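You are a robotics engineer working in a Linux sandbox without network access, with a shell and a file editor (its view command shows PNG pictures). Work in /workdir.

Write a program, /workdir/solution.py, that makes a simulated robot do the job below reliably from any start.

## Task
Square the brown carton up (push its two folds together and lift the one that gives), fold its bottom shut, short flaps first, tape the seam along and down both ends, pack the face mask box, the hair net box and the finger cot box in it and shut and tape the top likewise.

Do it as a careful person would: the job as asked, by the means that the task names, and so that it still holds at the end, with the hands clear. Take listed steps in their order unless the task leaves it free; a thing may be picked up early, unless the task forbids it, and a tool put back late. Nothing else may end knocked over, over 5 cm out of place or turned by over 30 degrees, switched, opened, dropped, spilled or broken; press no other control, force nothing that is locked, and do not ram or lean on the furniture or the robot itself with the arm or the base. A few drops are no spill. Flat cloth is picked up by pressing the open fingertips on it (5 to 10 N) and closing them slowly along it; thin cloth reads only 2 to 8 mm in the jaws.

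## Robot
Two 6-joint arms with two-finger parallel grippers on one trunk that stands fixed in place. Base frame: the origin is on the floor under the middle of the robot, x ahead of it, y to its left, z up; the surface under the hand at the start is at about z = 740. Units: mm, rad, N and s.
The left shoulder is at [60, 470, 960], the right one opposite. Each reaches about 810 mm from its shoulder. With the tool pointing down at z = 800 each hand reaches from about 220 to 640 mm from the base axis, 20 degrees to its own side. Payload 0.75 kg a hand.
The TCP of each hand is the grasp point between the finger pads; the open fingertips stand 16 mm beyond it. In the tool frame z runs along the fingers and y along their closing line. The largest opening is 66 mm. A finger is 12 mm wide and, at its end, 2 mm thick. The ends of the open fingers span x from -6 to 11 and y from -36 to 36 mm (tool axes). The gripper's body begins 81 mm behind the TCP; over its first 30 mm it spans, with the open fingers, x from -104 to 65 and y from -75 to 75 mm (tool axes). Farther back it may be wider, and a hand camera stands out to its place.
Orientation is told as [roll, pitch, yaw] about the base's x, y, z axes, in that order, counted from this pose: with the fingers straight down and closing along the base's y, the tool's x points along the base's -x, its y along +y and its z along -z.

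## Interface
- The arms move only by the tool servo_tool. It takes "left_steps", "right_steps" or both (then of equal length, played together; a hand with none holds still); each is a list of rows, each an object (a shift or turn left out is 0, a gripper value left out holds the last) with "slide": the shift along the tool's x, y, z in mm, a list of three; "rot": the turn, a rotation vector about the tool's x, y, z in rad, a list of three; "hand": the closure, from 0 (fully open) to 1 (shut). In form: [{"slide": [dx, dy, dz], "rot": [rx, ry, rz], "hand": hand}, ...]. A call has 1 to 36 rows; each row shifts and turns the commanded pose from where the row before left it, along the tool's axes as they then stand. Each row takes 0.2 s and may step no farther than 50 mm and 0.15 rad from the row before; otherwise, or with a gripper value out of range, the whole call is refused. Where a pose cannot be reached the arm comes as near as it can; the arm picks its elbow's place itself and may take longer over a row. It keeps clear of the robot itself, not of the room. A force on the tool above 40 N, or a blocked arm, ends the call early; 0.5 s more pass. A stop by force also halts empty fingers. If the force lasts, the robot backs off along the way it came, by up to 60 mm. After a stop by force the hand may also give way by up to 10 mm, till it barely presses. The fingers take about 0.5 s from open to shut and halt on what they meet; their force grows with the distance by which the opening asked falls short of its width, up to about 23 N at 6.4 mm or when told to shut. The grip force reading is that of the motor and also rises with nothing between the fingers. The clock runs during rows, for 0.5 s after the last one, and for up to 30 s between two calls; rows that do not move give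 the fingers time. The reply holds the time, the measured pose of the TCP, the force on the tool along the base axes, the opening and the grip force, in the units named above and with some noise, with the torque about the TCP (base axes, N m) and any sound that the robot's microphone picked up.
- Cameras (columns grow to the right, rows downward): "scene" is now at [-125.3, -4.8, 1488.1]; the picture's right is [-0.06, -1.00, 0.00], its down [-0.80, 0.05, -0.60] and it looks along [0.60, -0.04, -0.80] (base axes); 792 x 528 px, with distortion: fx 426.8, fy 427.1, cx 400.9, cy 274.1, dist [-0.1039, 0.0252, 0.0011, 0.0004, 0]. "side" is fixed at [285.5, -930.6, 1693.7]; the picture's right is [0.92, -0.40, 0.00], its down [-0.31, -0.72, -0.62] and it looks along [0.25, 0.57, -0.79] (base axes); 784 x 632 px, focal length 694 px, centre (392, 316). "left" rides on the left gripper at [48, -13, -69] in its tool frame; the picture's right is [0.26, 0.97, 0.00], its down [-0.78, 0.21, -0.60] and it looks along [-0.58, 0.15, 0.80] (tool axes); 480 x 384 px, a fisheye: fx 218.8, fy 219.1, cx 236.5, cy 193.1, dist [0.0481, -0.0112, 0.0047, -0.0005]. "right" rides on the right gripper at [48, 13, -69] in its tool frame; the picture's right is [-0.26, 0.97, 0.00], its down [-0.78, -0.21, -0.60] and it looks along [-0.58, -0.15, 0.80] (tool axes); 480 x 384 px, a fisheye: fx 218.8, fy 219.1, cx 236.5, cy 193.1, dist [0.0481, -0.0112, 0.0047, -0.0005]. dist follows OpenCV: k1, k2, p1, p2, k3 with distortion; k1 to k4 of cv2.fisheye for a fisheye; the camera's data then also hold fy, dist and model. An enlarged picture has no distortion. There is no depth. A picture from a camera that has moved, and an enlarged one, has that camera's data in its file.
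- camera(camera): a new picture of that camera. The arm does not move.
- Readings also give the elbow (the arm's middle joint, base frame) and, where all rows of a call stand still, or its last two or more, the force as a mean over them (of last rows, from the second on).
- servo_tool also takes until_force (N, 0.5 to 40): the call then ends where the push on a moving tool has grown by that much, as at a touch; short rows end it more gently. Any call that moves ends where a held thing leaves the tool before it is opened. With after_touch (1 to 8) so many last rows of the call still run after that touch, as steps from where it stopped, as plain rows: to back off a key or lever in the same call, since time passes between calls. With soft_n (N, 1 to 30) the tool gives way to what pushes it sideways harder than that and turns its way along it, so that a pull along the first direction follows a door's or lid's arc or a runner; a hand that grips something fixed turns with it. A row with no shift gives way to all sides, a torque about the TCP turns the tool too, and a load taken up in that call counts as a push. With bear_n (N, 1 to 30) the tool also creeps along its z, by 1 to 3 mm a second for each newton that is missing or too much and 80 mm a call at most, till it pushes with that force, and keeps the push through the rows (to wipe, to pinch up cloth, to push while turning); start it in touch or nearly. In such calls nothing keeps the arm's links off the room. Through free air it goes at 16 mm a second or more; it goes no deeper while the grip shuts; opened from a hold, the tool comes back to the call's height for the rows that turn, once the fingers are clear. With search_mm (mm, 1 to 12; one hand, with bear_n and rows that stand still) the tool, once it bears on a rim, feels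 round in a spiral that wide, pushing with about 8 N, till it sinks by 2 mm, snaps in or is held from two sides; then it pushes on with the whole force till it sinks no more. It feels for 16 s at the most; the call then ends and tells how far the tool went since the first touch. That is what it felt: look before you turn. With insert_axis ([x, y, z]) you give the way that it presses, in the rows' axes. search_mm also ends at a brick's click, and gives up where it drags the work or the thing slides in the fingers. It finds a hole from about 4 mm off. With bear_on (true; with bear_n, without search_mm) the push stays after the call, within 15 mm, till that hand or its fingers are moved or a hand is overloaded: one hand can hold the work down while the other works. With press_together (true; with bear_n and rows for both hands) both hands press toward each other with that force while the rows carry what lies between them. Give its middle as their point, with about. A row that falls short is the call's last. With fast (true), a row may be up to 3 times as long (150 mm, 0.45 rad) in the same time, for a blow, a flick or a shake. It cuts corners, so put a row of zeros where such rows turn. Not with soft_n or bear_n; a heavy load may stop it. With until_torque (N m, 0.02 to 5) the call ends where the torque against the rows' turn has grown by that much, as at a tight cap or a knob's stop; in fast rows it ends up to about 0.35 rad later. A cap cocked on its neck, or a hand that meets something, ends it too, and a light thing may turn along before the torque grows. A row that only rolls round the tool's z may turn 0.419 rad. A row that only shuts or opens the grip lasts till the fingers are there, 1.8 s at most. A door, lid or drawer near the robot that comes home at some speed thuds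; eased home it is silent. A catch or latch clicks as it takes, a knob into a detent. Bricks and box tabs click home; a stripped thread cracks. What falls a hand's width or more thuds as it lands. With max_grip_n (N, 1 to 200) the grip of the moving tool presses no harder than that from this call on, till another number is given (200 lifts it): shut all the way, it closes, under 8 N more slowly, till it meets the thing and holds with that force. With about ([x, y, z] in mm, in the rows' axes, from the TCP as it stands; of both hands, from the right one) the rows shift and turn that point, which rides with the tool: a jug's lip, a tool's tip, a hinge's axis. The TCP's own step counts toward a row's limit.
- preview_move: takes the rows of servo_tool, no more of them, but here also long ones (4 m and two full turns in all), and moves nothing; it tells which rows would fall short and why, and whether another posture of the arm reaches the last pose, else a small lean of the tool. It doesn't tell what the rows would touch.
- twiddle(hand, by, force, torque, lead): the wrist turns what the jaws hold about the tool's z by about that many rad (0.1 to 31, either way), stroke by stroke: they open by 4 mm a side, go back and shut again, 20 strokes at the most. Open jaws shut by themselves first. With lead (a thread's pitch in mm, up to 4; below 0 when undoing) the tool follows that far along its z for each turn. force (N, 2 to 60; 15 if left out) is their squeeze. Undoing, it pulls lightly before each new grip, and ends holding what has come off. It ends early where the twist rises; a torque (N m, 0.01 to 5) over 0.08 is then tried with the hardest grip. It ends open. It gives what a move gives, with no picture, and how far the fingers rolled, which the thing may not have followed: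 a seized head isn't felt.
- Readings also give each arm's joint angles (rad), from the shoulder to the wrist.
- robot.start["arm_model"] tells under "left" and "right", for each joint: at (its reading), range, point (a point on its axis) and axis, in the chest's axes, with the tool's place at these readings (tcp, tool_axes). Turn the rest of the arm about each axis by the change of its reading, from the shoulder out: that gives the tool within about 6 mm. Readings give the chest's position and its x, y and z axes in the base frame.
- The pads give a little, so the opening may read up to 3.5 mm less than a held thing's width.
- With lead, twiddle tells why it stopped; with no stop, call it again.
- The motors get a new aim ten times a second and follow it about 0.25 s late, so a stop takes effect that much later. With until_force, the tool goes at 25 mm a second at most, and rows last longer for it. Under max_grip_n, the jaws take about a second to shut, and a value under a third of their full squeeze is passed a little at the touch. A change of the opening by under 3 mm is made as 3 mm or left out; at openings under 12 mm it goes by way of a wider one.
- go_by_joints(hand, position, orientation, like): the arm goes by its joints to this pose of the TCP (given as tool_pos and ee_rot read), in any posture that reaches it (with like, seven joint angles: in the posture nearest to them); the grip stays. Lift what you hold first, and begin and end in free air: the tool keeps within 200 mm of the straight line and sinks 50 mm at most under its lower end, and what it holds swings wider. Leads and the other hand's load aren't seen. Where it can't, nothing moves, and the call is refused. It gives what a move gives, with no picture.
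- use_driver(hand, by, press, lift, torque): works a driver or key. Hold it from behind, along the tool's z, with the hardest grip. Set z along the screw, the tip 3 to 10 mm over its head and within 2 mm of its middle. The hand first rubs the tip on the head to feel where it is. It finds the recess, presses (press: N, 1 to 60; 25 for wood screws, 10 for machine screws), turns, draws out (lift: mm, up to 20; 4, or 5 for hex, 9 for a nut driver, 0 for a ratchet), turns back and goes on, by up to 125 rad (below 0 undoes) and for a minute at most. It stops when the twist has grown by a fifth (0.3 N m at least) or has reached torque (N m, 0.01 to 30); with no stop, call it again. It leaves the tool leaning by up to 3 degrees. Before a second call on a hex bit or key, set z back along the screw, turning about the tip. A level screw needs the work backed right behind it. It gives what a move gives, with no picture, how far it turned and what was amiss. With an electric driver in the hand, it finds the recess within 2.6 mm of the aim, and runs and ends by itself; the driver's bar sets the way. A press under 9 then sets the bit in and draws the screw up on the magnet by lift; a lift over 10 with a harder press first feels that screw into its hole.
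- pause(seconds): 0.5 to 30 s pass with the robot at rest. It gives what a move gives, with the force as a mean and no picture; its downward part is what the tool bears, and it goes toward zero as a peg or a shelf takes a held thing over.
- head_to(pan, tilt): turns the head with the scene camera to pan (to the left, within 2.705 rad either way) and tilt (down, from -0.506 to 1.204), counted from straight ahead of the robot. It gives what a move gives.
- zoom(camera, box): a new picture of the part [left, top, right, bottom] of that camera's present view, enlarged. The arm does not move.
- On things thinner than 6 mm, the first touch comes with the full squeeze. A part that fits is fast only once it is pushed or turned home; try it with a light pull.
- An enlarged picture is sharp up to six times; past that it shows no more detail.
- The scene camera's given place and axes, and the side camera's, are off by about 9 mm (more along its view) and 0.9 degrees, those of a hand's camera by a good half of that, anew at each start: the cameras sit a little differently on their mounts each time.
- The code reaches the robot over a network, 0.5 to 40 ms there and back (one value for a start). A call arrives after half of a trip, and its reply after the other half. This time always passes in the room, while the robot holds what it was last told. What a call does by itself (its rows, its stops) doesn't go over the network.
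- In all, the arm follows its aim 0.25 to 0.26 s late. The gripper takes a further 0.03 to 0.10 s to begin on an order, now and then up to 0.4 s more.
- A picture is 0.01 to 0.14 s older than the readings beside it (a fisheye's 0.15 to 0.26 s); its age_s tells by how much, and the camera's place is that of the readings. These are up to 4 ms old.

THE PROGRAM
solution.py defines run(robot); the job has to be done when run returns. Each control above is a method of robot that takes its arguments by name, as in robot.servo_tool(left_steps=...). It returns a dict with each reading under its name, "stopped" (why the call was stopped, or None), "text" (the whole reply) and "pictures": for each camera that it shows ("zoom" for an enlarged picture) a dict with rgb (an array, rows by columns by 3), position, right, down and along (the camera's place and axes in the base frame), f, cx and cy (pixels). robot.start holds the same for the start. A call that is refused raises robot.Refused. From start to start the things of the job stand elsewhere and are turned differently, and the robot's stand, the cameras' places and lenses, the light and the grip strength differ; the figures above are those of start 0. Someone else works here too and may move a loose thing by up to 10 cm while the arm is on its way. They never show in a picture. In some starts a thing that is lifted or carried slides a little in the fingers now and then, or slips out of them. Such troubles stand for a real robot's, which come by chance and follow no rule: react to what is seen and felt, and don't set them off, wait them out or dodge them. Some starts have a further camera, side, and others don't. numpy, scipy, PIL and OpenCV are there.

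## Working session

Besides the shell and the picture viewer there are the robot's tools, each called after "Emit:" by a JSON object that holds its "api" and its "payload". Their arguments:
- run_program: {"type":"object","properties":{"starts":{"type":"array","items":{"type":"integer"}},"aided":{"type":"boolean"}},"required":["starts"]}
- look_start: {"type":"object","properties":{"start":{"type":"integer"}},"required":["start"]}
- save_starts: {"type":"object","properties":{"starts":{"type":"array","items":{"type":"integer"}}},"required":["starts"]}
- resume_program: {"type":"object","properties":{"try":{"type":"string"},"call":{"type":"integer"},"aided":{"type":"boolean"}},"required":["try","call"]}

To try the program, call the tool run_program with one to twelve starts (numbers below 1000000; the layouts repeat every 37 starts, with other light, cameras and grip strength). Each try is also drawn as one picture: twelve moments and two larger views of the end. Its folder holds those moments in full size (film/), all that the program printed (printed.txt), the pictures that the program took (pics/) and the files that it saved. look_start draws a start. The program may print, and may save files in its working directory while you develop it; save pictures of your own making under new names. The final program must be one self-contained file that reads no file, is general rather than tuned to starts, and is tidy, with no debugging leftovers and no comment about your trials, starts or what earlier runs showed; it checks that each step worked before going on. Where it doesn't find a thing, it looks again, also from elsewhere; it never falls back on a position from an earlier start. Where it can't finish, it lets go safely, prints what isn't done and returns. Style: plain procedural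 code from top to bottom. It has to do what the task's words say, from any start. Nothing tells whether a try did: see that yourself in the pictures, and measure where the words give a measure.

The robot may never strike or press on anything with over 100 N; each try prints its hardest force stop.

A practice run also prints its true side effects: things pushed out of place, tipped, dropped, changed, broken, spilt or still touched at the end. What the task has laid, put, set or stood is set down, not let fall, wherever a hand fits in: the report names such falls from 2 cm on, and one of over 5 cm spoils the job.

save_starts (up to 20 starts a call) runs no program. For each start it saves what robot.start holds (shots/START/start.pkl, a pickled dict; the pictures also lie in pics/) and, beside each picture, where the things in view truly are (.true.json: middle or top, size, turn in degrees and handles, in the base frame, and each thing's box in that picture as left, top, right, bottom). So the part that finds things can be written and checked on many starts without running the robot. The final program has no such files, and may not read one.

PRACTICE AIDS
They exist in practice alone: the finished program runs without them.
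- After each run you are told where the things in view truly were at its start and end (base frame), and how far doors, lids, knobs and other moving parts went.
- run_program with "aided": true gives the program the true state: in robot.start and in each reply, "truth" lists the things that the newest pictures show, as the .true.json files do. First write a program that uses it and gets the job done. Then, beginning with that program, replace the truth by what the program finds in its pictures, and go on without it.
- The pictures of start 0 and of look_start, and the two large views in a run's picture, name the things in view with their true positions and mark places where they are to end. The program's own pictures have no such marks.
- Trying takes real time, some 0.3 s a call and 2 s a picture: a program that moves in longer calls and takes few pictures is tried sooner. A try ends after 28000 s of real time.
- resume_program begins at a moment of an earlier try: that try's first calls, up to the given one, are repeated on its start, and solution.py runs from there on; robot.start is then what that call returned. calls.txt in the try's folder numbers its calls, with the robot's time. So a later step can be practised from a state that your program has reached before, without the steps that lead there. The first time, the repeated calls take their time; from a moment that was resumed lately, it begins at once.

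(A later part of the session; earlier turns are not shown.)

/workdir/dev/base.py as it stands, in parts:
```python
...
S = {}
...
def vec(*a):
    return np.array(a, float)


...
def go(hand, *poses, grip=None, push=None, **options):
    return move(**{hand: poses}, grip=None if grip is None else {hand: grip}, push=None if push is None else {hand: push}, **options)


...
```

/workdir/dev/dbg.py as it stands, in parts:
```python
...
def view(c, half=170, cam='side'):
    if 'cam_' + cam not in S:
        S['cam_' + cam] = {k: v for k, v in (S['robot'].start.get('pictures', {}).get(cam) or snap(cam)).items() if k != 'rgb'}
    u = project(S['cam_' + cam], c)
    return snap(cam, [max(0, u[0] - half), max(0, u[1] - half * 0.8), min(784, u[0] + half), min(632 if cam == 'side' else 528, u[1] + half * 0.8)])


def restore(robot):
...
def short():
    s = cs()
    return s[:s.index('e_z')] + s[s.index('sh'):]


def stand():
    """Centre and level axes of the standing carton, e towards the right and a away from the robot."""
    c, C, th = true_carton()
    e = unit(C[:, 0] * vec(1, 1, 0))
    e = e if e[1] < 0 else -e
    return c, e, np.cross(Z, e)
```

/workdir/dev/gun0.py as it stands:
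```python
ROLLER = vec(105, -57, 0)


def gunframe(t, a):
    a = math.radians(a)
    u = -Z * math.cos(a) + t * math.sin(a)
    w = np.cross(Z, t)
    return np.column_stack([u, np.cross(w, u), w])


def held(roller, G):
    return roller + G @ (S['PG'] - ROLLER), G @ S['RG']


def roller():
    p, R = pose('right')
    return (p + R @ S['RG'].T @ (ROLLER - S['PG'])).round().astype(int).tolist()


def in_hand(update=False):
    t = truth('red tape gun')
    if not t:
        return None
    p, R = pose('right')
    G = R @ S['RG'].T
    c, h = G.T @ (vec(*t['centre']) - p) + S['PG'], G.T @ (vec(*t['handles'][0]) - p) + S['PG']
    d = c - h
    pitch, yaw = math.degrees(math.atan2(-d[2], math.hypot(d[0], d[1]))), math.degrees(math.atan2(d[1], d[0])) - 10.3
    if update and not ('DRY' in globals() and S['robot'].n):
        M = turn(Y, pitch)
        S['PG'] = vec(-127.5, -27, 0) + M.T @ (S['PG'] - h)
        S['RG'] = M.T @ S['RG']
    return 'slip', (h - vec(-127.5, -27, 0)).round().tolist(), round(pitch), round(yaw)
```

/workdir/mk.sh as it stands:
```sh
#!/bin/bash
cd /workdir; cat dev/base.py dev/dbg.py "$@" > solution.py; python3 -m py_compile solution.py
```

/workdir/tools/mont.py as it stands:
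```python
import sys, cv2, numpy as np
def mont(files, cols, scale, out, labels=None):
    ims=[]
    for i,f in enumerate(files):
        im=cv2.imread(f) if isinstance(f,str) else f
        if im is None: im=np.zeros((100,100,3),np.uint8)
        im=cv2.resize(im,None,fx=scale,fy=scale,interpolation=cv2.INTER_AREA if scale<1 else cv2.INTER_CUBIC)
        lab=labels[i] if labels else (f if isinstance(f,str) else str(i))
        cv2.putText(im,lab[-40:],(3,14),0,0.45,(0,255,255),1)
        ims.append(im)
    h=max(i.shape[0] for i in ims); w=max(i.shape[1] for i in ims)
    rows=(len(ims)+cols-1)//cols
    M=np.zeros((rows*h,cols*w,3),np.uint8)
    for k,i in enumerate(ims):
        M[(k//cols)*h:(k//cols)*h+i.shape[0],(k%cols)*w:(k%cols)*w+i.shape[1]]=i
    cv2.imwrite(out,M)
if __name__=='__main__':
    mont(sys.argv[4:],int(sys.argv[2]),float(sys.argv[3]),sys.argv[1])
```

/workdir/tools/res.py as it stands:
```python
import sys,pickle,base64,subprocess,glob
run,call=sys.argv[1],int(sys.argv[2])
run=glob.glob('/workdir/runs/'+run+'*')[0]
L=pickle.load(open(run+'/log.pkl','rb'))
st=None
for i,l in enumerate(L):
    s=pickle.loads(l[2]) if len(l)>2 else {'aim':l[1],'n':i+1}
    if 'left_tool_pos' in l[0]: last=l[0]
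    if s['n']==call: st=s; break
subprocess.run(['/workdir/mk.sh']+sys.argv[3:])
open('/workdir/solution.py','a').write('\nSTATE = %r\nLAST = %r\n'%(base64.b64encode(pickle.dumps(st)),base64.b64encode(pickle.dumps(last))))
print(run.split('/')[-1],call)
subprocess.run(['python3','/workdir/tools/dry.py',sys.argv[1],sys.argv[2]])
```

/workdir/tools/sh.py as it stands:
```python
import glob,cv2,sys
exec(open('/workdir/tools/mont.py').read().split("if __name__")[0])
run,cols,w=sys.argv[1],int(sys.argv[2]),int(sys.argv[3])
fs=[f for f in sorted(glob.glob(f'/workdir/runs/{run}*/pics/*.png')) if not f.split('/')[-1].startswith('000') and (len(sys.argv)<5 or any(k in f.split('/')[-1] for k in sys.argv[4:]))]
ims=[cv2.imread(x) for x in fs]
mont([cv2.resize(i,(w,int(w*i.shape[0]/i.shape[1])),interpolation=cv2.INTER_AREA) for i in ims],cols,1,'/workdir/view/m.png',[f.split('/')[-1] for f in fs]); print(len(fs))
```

Emit:
{"api": "resume_program", "payload": {"try": "runs/052_start11", "call": 166, "aided": true}}

```text
start 11: the program ran to its end; ended at 290 s after 19 calls; force stops 0; side effects: carton back bottom is still touched; carton front bottom is still touched; tape gun is still touched; picture: runs/055_start11/film.png
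truly, at the start (base frame, mm): brown carton middle [353.0, -135.0, 742.0], turned -90.0 degrees; face mask box middle [528.0, 151.0, 765.0], turned -90.0 degrees; brown carton inside top [308.0, -135.0, 828.0], turned -90.0 degrees; hair net box middle [440.0, 151.0, 763.0], turned -90.0 degrees; finger cot box middle [354.0, 151.0, 761.0], turned -90.0 degrees; order tray middle [440.0, 151.0, 745.0], turned -90.0 degrees; brown carton back wall middle [353.0, -305.0, 752.0], turned to 178.0 degrees (shut 90.0, open 0.0); brown carton left wall middle [353.0, -100.0, 749.0], turned to 2.0 degrees (shut 90.0, open 0.0); brown carton back top flap middle [447.0, -305.0, 752.0], turned to 0.0 degrees (shut 90.0, open 0.0); brown carton back bottom flap middle [259.0, -305.0, 752.0], turned to 0.0 degrees (shut 90.0, open 0.0); brown carton right wall middle [353.0, -340.0, 745.0], turned to 2.0 degrees (shut 90.0, open 0.0); brown carton front top flap middle [447.0, -135.0, 742.0], turned to 0.0 degrees (shut 90.0, open 0.0); brown carton front bottom flap middle [259.0, -135.0, 742.0], turned to 0.0 degrees (shut 90.0, open 0.0); brown carton left top flap middle [443.0, -100.0, 749.0], turned to 0.0 degrees (shut 90.0, open 0.0); brown carton left bottom flap middle [263.0, -100.0, 749.0], turned to 0.0 degrees (shut 90.0, open 0.0); brown carton right top flap middle [443.0, -340.0, 745.0], turned to -0.0 degrees (shut 90.0, open 0.0)
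truly, at the end (base frame, mm): brown carton middle [284.0, -158.0, 876.0], turned -90.0 degrees; face mask box middle [528.0, 151.0, 765.0], turned -90.0 degrees; brown carton inside top [371.0, -158.0, 921.0], turned -90.0 degrees; hair net box middle [440.0, 151.0, 763.0], turned -90.0 degrees; finger cot box middle [354.0, 151.0, 761.0], turned -90.0 degrees; brown carton left bottom flap middle [369.0, -82.0, 923.0], turned to 90.0 degrees (shut 90.0, open 0.0); brown carton left wall middle [371.0, -39.0, 876.0], turned to 88.0 degrees (shut 90.0, open 0.0); brown carton front bottom flap middle [327.0, -158.0, 927.0], turned to 90.3 degrees (shut 90.0, open 0.0); brown carton back bottom flap middle [414.0, -164.0, 927.0], turned to 90.3 degrees (shut 90.0, open 0.0); red tape gun middle [372.0, -171.0, 1088.0], turned -87.0 degrees; brown carton back wall middle [458.0, -164.0, 876.0], turned to 92.0 degrees (shut 90.0, open 0.0); brown carton left top flap middle [371.0, -39.0, 787.0], turned to 0.0 degrees (shut 90.0, open 0.0); brown carton right bottom flap middle [372.0, -240.0, 923.0], turned to 90.0 degrees (shut 90.0, open 0.0); brown carton front top flap middle [284.0, -158.0, 783.0], turned to 0.7 degrees (shut 90.0, open 0.0); brown carton back top flap middle [458.0, -164.0, 783.0], turned to -0.2 degrees (shut 90.0, open 0.0); brown carton right wall middle [371.0, -283.0, 876.0], turned to 88.0 degrees (shut 90.0, open 0.0)
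truly, parts that move: brown carton back wall turns from 90 (shut) to 0 (open) degrees: 178 at the start, 92 to 178 on the way, 92 at the end; brown carton left wall turns from 90 (shut) to 0 (open) degrees: 2 at the start, 2 to 88 on the way, 88 at the end; brown carton back top flap turns from 90 (shut) to 0 (open) degrees: 0 at the start, -1.3 to 0 on the way, -0.2 at the end; brown carton back bottom flap turns from 90 (shut) to 0 (open) degrees: 0 at the start, 0 to 90.3 on the way, 90.3 at the end; brown carton right wall turns from 90 (shut) to 0 (open) degrees: 2 at the start, 2 to 88 on the way, 88 at the end; brown carton front top flap turns from 90 (shut) to 0 (open) degrees: 0 at the start, 0 to 1.8 on the way, 0.7 at the end; brown carton front bottom flap turns from 90 (shut) to 0 (open) degrees: 0 at the start, 0 to 90.3 on the way, 90.3 at the end; brown carton left top flap turns from 90 (shut) to 0 (open) degrees: 0 at the start, 0 to 0 on the way, 0 at the end
170 F1 [370, -301, 857] c[370 -161 876] yaw-90 | r p[382 -358 1075] e[0 -2 -1] r0.7 F[-4 -4 -6] w21
172 F2 [369, -301, 857] c[370 -161 876] yaw-90 | r p[382 -358 1075] e[0 -1 -2] r0.7 F[-3 -5 -7] w21
174 F4 [369, -295, 858] c[370 -161 876] yaw-90 | r p[382 -354 1076] e[0 2 -1] r0.3 F[-3 -4 -6] w21
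176 -40 [368, -292, 887] c[370 -161 876] yaw-90 | r p[382 -352 1104] e[0 4 -3] r0.4 F[-2 -3 -8] w21
178 -8 [368, -292, 919] c[370 -161 876] yaw-90 | r p[383 -352 1136] e[1 4 -2] r0.5 F[-2 -3 -8] w21
182 on [370, -284, 939] c[370 -161 876] yaw-90 | r p[384 -270 1164] e[2 -3 -2] r1.1 F[-4 -4 -8] w21
NOTE 183 heard rip, rip
184 top [370, -182, 941] c[371 -161 876] yaw-90 | r p[384 -113 1156] e[2 -1 0] r0.5 F[-5 -9 -9] w22
```

```bash
cd /workdir && python3 tools/sh.py 055 4 400 zoom
```

```text
9
```

View /workdir/view/m.png

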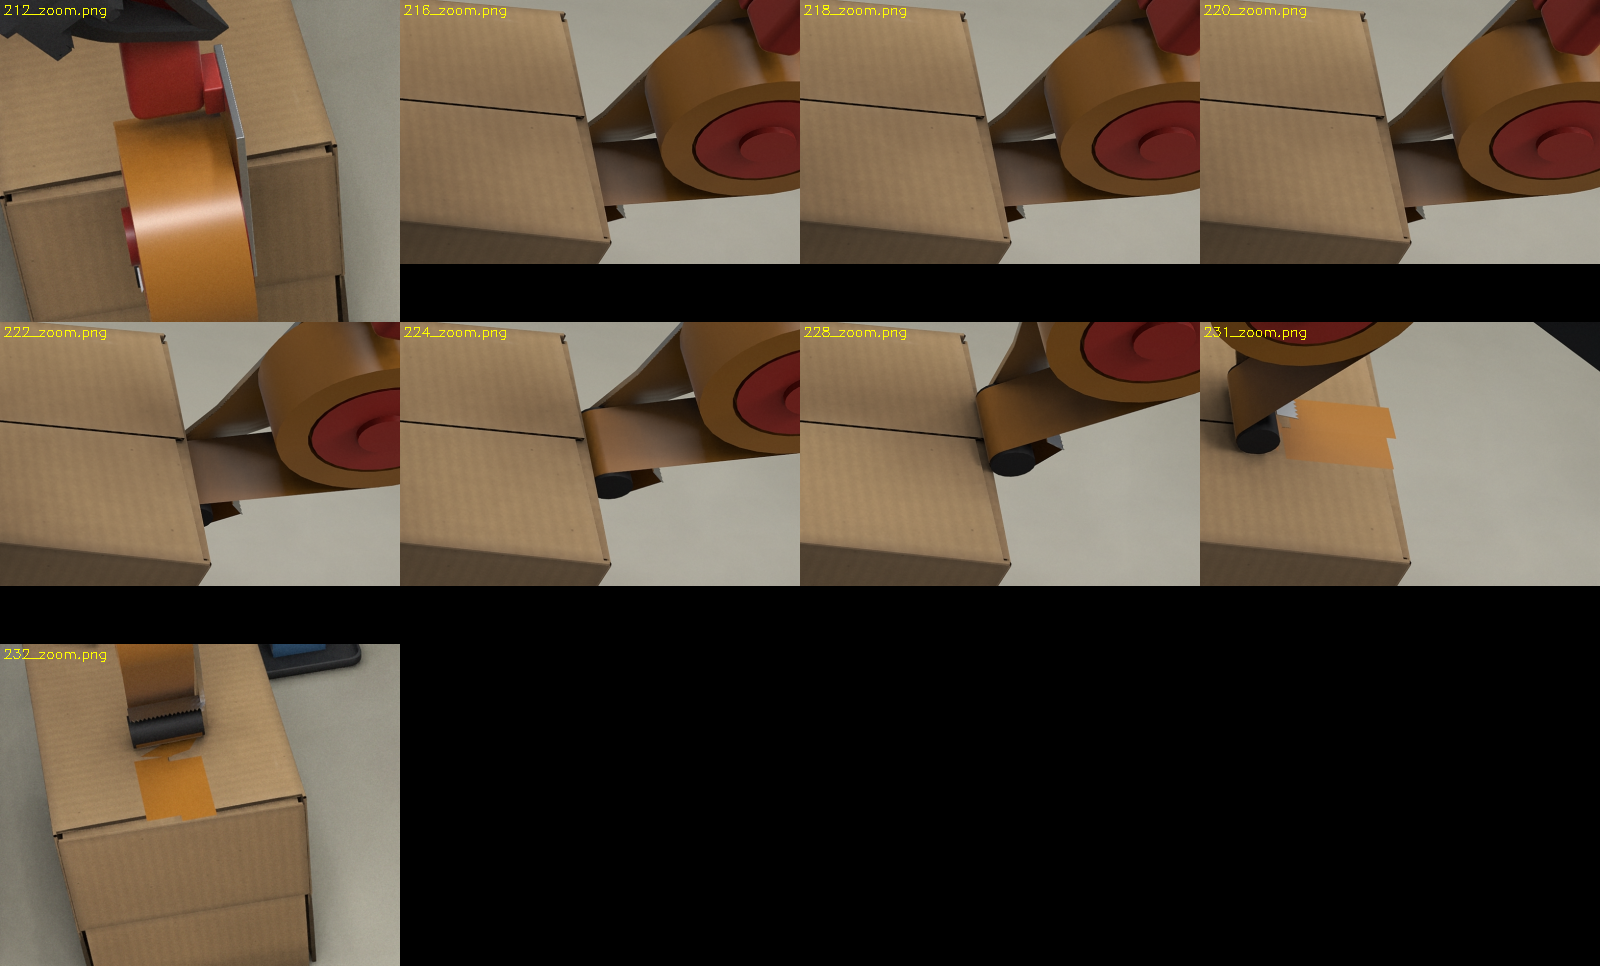

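```bash
cd /workdir && cat > dev/e29.py <<'E'

def test(robot):
    restore(robot)
    c, e, a = stand()
    t = -e
    top = c[2] + 52.75
    S['point'] = {'right': S['RG'].T @ (ROLLER - S['PG'])}
    at = lambda s, h, lam: held(c * vec(1, 1, 0) + t * s + Z * (top + h), gunframe(t, lam))
    def look(tag, s=-120):
        st('%s %s %s' % (tag, roller(), short()[:18]), ['right'])
    go('right', at(-145, -80, 14), step=8, rest=2)
    go('right', at(-135.5, -80, 14), step=4, rest=2, push=t * 8); look('F')
    for h in range(-70, 0, 10):
        go('right', at(-135.5, h, 14), step=5, rest=1); look('%d' % h)
    go('right', at(-137, -5, 14), step=5, rest=1, push=Z * 0)
    go('right', at(-137, 8, 4), at(-132, 22, 0), step=5, rest=1)
    go('right', at(-119, 20, -5), step=5, rest=1)
    go('right', at(-117, 12, -10), step=5, rest=2, push=-Z * 5); look('on')
    go('right', at(-70, 12, -25), step=8, rest=2); look('top')
    view(c + Z * 30 - t * 100, 100)
E
python3 tools/res.py 052 166 dev/gun0.py dev/e29.py
```

```text
dry ok 15 calls 24 s
052_start11 166
```

Emit:
{"api": "resume_program", "payload": {"try": "runs/052_start11", "call": 166, "aided": true}}

```text
start 11: the program ran to its end; ended at 292 s after 15 calls; force stops 0; side effects: carton back bottom is still touched; carton front bottom is still touched; tape gun is still touched; picture: runs/056_start11/film.png
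truly, at the start (base frame, mm): brown carton middle [353.0, -135.0, 742.0], turned -90.0 degrees; face mask box middle [528.0, 151.0, 765.0], turned -90.0 degrees; brown carton inside top [308.0, -135.0, 828.0], turned -90.0 degrees; hair net box middle [440.0, 151.0, 763.0], turned -90.0 degrees; finger cot box middle [354.0, 151.0, 761.0], turned -90.0 degrees; order tray middle [440.0, 151.0, 745.0], turned -90.0 degrees; brown carton back wall middle [353.0, -305.0, 752.0], turned to 178.0 degrees (shut 90.0, open 0.0); brown carton left wall middle [353.0, -100.0, 749.0], turned to 2.0 degrees (shut 90.0, open 0.0); brown carton back top flap middle [447.0, -305.0, 752.0], turned to 0.0 degrees (shut 90.0, open 0.0); brown carton back bottom flap middle [259.0, -305.0, 752.0], turned to 0.0 degrees (shut 90.0, open 0.0); brown carton right wall middle [353.0, -340.0, 745.0], turned to 2.0 degrees (shut 90.0, open 0.0); brown carton front top flap middle [447.0, -135.0, 742.0], turned to 0.0 degrees (shut 90.0, open 0.0); brown carton front bottom flap middle [259.0, -135.0, 742.0], turned to 0.0 degrees (shut 90.0, open 0.0); brown carton left top flap middle [443.0, -100.0, 749.0], turned to 0.0 degrees (shut 90.0, open 0.0); brown carton left bottom flap middle [263.0, -100.0, 749.0], turned to 0.0 degrees (shut 90.0, open 0.0); brown carton right top flap middle [443.0, -340.0, 745.0], turned to -0.0 degrees (shut 90.0, open 0.0)
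truly, at the end (base frame, mm): brown carton middle [284.0, -158.0, 876.0], turned -90.0 degrees; face mask box middle [528.0, 151.0, 765.0], turned -90.0 degrees; brown carton inside top [371.0, -158.0, 921.0], turned -90.0 degrees; hair net box middle [440.0, 151.0, 763.0], turned -90.0 degrees; finger cot box middle [354.0, 151.0, 761.0], turned -90.0 degrees; brown carton left bottom flap middle [370.0, -82.0, 923.0], turned to 90.0 degrees (shut 90.0, open 0.0); brown carton left wall middle [371.0, -39.0, 876.0], turned to 87.9 degrees (shut 90.0, open 0.0); brown carton front bottom flap middle [327.0, -158.0, 927.0], turned to 90.3 degrees (shut 90.0, open 0.0); brown carton back bottom flap middle [415.0, -164.0, 927.0], turned to 90.3 degrees (shut 90.0, open 0.0); red tape gun middle [374.0, -223.0, 1088.0], turned -84.0 degrees; brown carton back wall middle [458.0, -164.0, 876.0], turned to 92.1 degrees (shut 90.0, open 0.0); brown carton left top flap middle [371.0, -39.0, 787.0], turned to 0.0 degrees (shut 90.0, open 0.0); brown carton right bottom flap middle [373.0, -240.0, 923.0], turned to 90.0 degrees (shut 90.0, open 0.0); brown carton front top flap middle [285.0, -158.0, 783.0], turned to 0.5 degrees (shut 90.0, open 0.0); brown carton back top flap middle [458.0, -164.0, 783.0], turned to -0.0 degrees (shut 90.0, open 0.0); brown carton right wall middle [371.0, -283.0, 876.0], turned to 87.9 degrees (shut 90.0, open 0.0)
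truly, parts that move: brown carton back wall turns from 90 (shut) to 0 (open) degrees: 178 at the start, 92 to 178 on the way, 92.1 at the end; brown carton left wall turns from 90 (shut) to 0 (open) degrees: 2 at the start, 2 to 88 on the way, 87.9 at the end; brown carton back top flap turns from 90 (shut) to 0 (open) degrees: 0 at the start, -1 to 0 on the way, -0 at the end; brown carton back bottom flap turns from 90 (shut) to 0 (open) degrees: 0 at the start, 0 to 90.3 on the way, 90.3 at the end; brown carton right wall turns from 90 (shut) to 0 (open) degrees: 2 at the start, 2 to 88 on the way, 87.9 at the end; brown carton front top flap turns from 90 (shut) to 0 (open) degrees: 0 at the start, 0 to 1.4 on the way, 0.5 at the end; brown carton front bottom flap turns from 90 (shut) to 0 (open) degrees: 0 at the start, 0 to 90.3 on the way, 90.3 at the end; brown carton left top flap turns from 90 (shut) to 0 (open) degrees: 0 at the start, 0 to 0 on the way, 0 at the end
168 F [365, -285, 850] c[370 -161 876] | r p[381 -371 1059] e[-2 8 0] r1.3 F[-4 -5 -6] w22
169 -70 [364, -282, 860] c[370 -161 876] | r p[380 -368 1068] e[-2 10 -1] r1.7 F[-2 -3 -8] w22
170 -60 [364, -282, 868] c[370 -161 876] | r p[380 -369 1076] e[-2 10 -3] r1.7 F[1 -2 -8] w22
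171 -50 [365, -282, 880] c[370 -161 876] | r p[381 -369 1088] e[-1 10 -1] r1.6 F[1 -2 -9] w22
172 -40 [365, -282, 889] c[370 -161 876] | r p[380 -369 1097] e[-2 10 -2] r1.6 F[1 -3 -8] w22
173 -30 [365, -281, 902] c[370 -161 876] | r p[381 -368 1110] e[-2 10 1] r1.7 F[-2 -2 -8] w22
174 -20 [365, -281, 910] c[370 -161 876] | r p[380 -368 1118] e[-2 10 -1] r1.7 F[-2 -4 -8] w22
175 -10 [364, -282, 919] c[370 -161 876] | r p[380 -368 1127] e[-2 10 -2] r1.7 F[-3 -4 -9] w22
179 on [367, -283, 936] c[370 -161 876] | r p[383 -269 1161] e[1 -2 -6] r1.5 F[-3 -5 -6] w22
NOTE 180 heard rip, rip
180 top [370, -234, 941] c[371 -161 876] | r p[384 -164 1155] e[2 -2 -1] r0.8 F[-3 -7 -4] w22
```

```bash
cd /workdir && python3 tools/sh.py 056 2 500 zoom
```

```text
2
```

View /workdir/view/m.png

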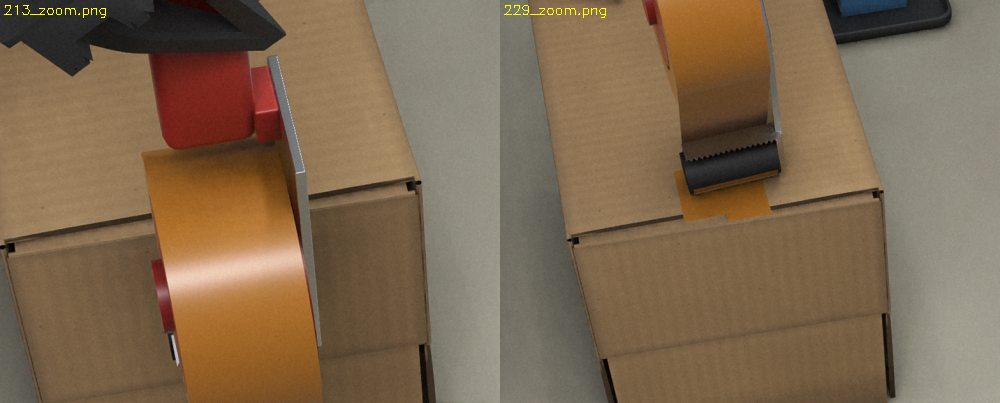

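```bash
cd /workdir && cat > dev/e29.py <<'E'

def test(robot):
    restore(robot)
    c, e, a = stand()
    t = -e
    top = c[2] + 52.75
    S['point'] = {'right': S['RG'].T @ (ROLLER - S['PG'])}
    at = lambda s, h, lam: held(c * vec(1, 1, 0) + t * s + Z * (top + h), gunframe(t, lam))
    def look(tag, s=-120):
        st('%s %s %s T%s' % (tag, in_hand()[2:], short()[:18], S['last']['right_ft_torque']), ['right'])
    go('right', at(-145, -25, 25), step=8, rest=2); view(c + Z * 30 - t * 150, 100, 'scene'); look('free')
    for d in (5, 15, 22, 29, 36, 43):
        go('right', at(-135.5 + d, -25, 25), step=4, rest=2); look('d%d' % d)
    go('right', at(-135.5 + 43, -60, 25), step=4, rest=2); look('down')
    go('right', at(-135.5 + 43, -10, 25), step=4, rest=2); look('up')
    go('right', at(-160, -5, 25), step=8, rest=2); look('off')
    go('right', at(-150, 50, -20), step=8, rest=2); look('off')
    view(c + Z * 30 - t * 100, 100)
E
python3 tools/res.py 052 166 dev/gun0.py dev/e29.py
```

```text
dry ok 14 calls 26 s
052_start11 166DRY call 167 right limit [-0.06 -0.51  2.08  0.43  0.95 -3.13]
DRY call 167 right jump [-0.06 -0.51  2.08  0.43  0.95 -3.13] [-0.12 -0.5   2.09  0.52  0.98  3.07]
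DRY call 170 right limit [-0.1  -0.51  2.09  0.5   0.96  3.1 ]
DRY call 170 right jump [-0.07 -0.51  2.09  0.48  0.95  3.13] [-0.05 -0.51  2.09  0.47  0.94 -3.13]
DRY call 171 right limit [-0.03 -0.52  2.09  0.46  0.93 -3.11]
DRY call 172 right limit [ 0.02 -0.52  2.09  0.43  0.91 -3.06]
DRY call 178 right limit [-0.01 -0.52  2.03  0.43  0.98 -3.06]
DRY call 178 right jump [-0.09 -0.51  2.02  0.48  1.01 -3.14] [-0.12 -0.5   2.02  0.5   1.03  3.11]
DRY call 179 right limit [-0.13 -0.51  1.99  0.47  1.05  3.11]
DRY call 179 right jump [-0.13 -0.51  1.99  0.47  1.05  3.11] [-0.08 -0.51  1.98  0.4   1.04 -3.11]
```

Emit:
{"api": "resume_program", "payload": {"try": "runs/052_start11", "call": 166, "aided": true}}

```text
start 11: the program ran to its end; ended at 293 s after 14 calls; force stops 0; side effects: carton back bottom is still touched; carton front bottom is still touched; tape gun is still touched; picture: runs/057_start11/film.png
truly, at the start (base frame, mm): brown carton middle [353.0, -135.0, 742.0], turned -90.0 degrees; face mask box middle [528.0, 151.0, 765.0], turned -90.0 degrees; brown carton inside top [308.0, -135.0, 828.0], turned -90.0 degrees; hair net box middle [440.0, 151.0, 763.0], turned -90.0 degrees; finger cot box middle [354.0, 151.0, 761.0], turned -90.0 degrees; order tray middle [440.0, 151.0, 745.0], turned -90.0 degrees; brown carton back wall middle [353.0, -305.0, 752.0], turned to 178.0 degrees (shut 90.0, open 0.0); brown carton left wall middle [353.0, -100.0, 749.0], turned to 2.0 degrees (shut 90.0, open 0.0); brown carton back top flap middle [447.0, -305.0, 752.0], turned to 0.0 degrees (shut 90.0, open 0.0); brown carton back bottom flap middle [259.0, -305.0, 752.0], turned to 0.0 degrees (shut 90.0, open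 0.0); brown carton right wall middle [353.0, -340.0, 745.0], turned to 2.0 degrees (shut 90.0, open 0.0); brown carton front top flap middle [447.0, -135.0, 742.0], turned to 0.0 degrees (shut 90.0, open 0.0); brown carton front bottom flap middle [259.0, -135.0, 742.0], turned to 0.0 degrees (shut 90.0, open 0.0); brown carton left top flap middle [443.0, -100.0, 749.0], turned to 0.0 degrees (shut 90.0, open 0.0); brown carton left bottom flap middle [263.0, -100.0, 749.0], turned to 0.0 degrees (shut 90.0, open 0.0); brown carton right top flap middle [443.0, -340.0, 745.0], turned to -0.0 degrees (shut 90.0, open 0.0)
truly, at the end (base frame, mm): brown carton middle [284.0, -158.0, 876.0], turned -90.0 degrees; face mask box middle [528.0, 151.0, 765.0], turned -90.0 degrees; brown carton inside top [371.0, -158.0, 921.0], turned -90.0 degrees; hair net box middle [440.0, 151.0, 763.0], turned -90.0 degrees; finger cot box middle [354.0, 151.0, 761.0], turned -90.0 degrees; brown carton left bottom flap middle [370.0, -82.0, 923.0], turned to 90.0 degrees (shut 90.0, open 0.0); brown carton left wall middle [371.0, -39.0, 876.0], turned to 87.9 degrees (shut 90.0, open 0.0); brown carton front bottom flap middle [328.0, -158.0, 927.0], turned to 90.2 degrees (shut 90.0, open 0.0); brown carton back bottom flap middle [415.0, -164.0, 927.0], turned to 90.3 degrees (shut 90.0, open 0.0); red tape gun middle [366.0, -288.0, 1119.0], turned -94.0 degrees; brown carton back wall middle [458.0, -164.0, 876.0], turned to 92.1 degrees (shut 90.0, open 0.0); brown carton left top flap middle [371.0, -39.0, 787.0], turned to 0.0 degrees (shut 90.0, open 0.0); brown carton right bottom flap middle [373.0, -240.0, 923.0], turned to 90.0 degrees (shut 90.0, open 0.0); brown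 carton front top flap middle [285.0, -158.0, 783.0], turned to 0.5 degrees (shut 90.0, open 0.0); brown carton back top flap middle [458.0, -164.0, 783.0], turned to -0.1 degrees (shut 90.0, open 0.0); brown carton right wall middle [372.0, -283.0, 876.0], turned to 87.9 degrees (shut 90.0, open 0.0)
truly, parts that move: brown carton back wall turns from 90 (shut) to 0 (open) degrees: 178 at the start, 92 to 178 on the way, 92.1 at the end; brown carton left wall turns from 90 (shut) to 0 (open) degrees: 2 at the start, 2 to 88 on the way, 87.9 at the end; brown carton back top flap turns from 90 (shut) to 0 (open) degrees: 0 at the start, -1 to 0 on the way, -0.1 at the end; brown carton back bottom flap turns from 90 (shut) to 0 (open) degrees: 0 at the start, 0 to 90.3 on the way, 90.3 at the end; brown carton right wall turns from 90 (shut) to 0 (open) degrees: 2 at the start, 2 to 88 on the way, 87.9 at the end; brown carton front top flap turns from 90 (shut) to 0 (open) degrees: 0 at the start, 0 to 1.4 on the way, 0.5 at the end; brown carton front bottom flap turns from 90 (shut) to 0 (open) degrees: 0 at the start, 0 to 90.3 on the way, 90.2 at the end; brown carton left top flap turns from 90 (shut) to 0 (open) degrees: 0 at the start, 0 to 0 on the way, 0 at the end
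169 free (0, -1) c[370 -161 876] T[-0.03, 0.11, -0.37] | r p[383 -415 1097] e[1 11 2] r4.0 F[4 2 -1] w22
170 d5 (1, 1) c[370 -161 876] T[-0.35, 0.11, 0.13] | r p[383 -403 1097] e[1 9 2] r4.8 F[3 -3 -4] w21
171 d15 (1, 3) c[370 -161 876] T[-0.47, 0.07, 0.05] | r p[382 -394 1097] e[0 8 2] r5.0 F[4 -3 -4] w21
172 d22 (2, 5) c[370 -161 876] T[-0.59, 0.09, 0.03] | r p[382 -389 1097] e[0 7 2] r5.0 F[2 -2 -3] w22
173 d29 (1, 6) c[370 -161 876] T[-0.76, 0.09, 0.08] | r p[382 -384 1097] e[0 5 2] r5.6 F[-1 -4 -3] w22
NOTE 174 heard rip
174 d36 (1, 6) c[371 -161 876] T[-1.09, 0.18, 0.09] | r p[383 -381 1096] e[1 1 1] r6.5 F[-2 -8 -4] w22
175 d43 (1, 6) c[371 -161 876] T[-1.39, 0.08, 0.06] | r p[385 -377 1092] e[3 -3 -3] r7.2 F[-3 -9 -6] w22
176 down (1, 7) c[371 -161 876] T[-1.56, 0.05, -0.02] | r p[385 -375 1061] e[3 -1 2] r7.0 F[-1 -5 -1] w22
177 up (0, 7) c[371 -158 879] T[-1.14, -0.18, 0.08] | r p[384 -372 1105] e[1 2 -5] r6.8 F[0 -6 -8] w22
NOTE 178 heard rip
178 off (0, 4) c[371 -161 876] T[0.27, 0.0, -0.47] | r p[381 -419 1115] e[-1 23 1] r3.5 F[-2 3 -7] w21
179 off (0, 2) c[371 -161 876] T[0.35, -0.08, -0.01] | r p[382 -235 1191] e[0 26 -8] r4.0 F[-2 -5 -9] w21
```

```bash
cd /workdir && python3 tools/sh.py 057 3 450 zoom
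```

```text
3
```

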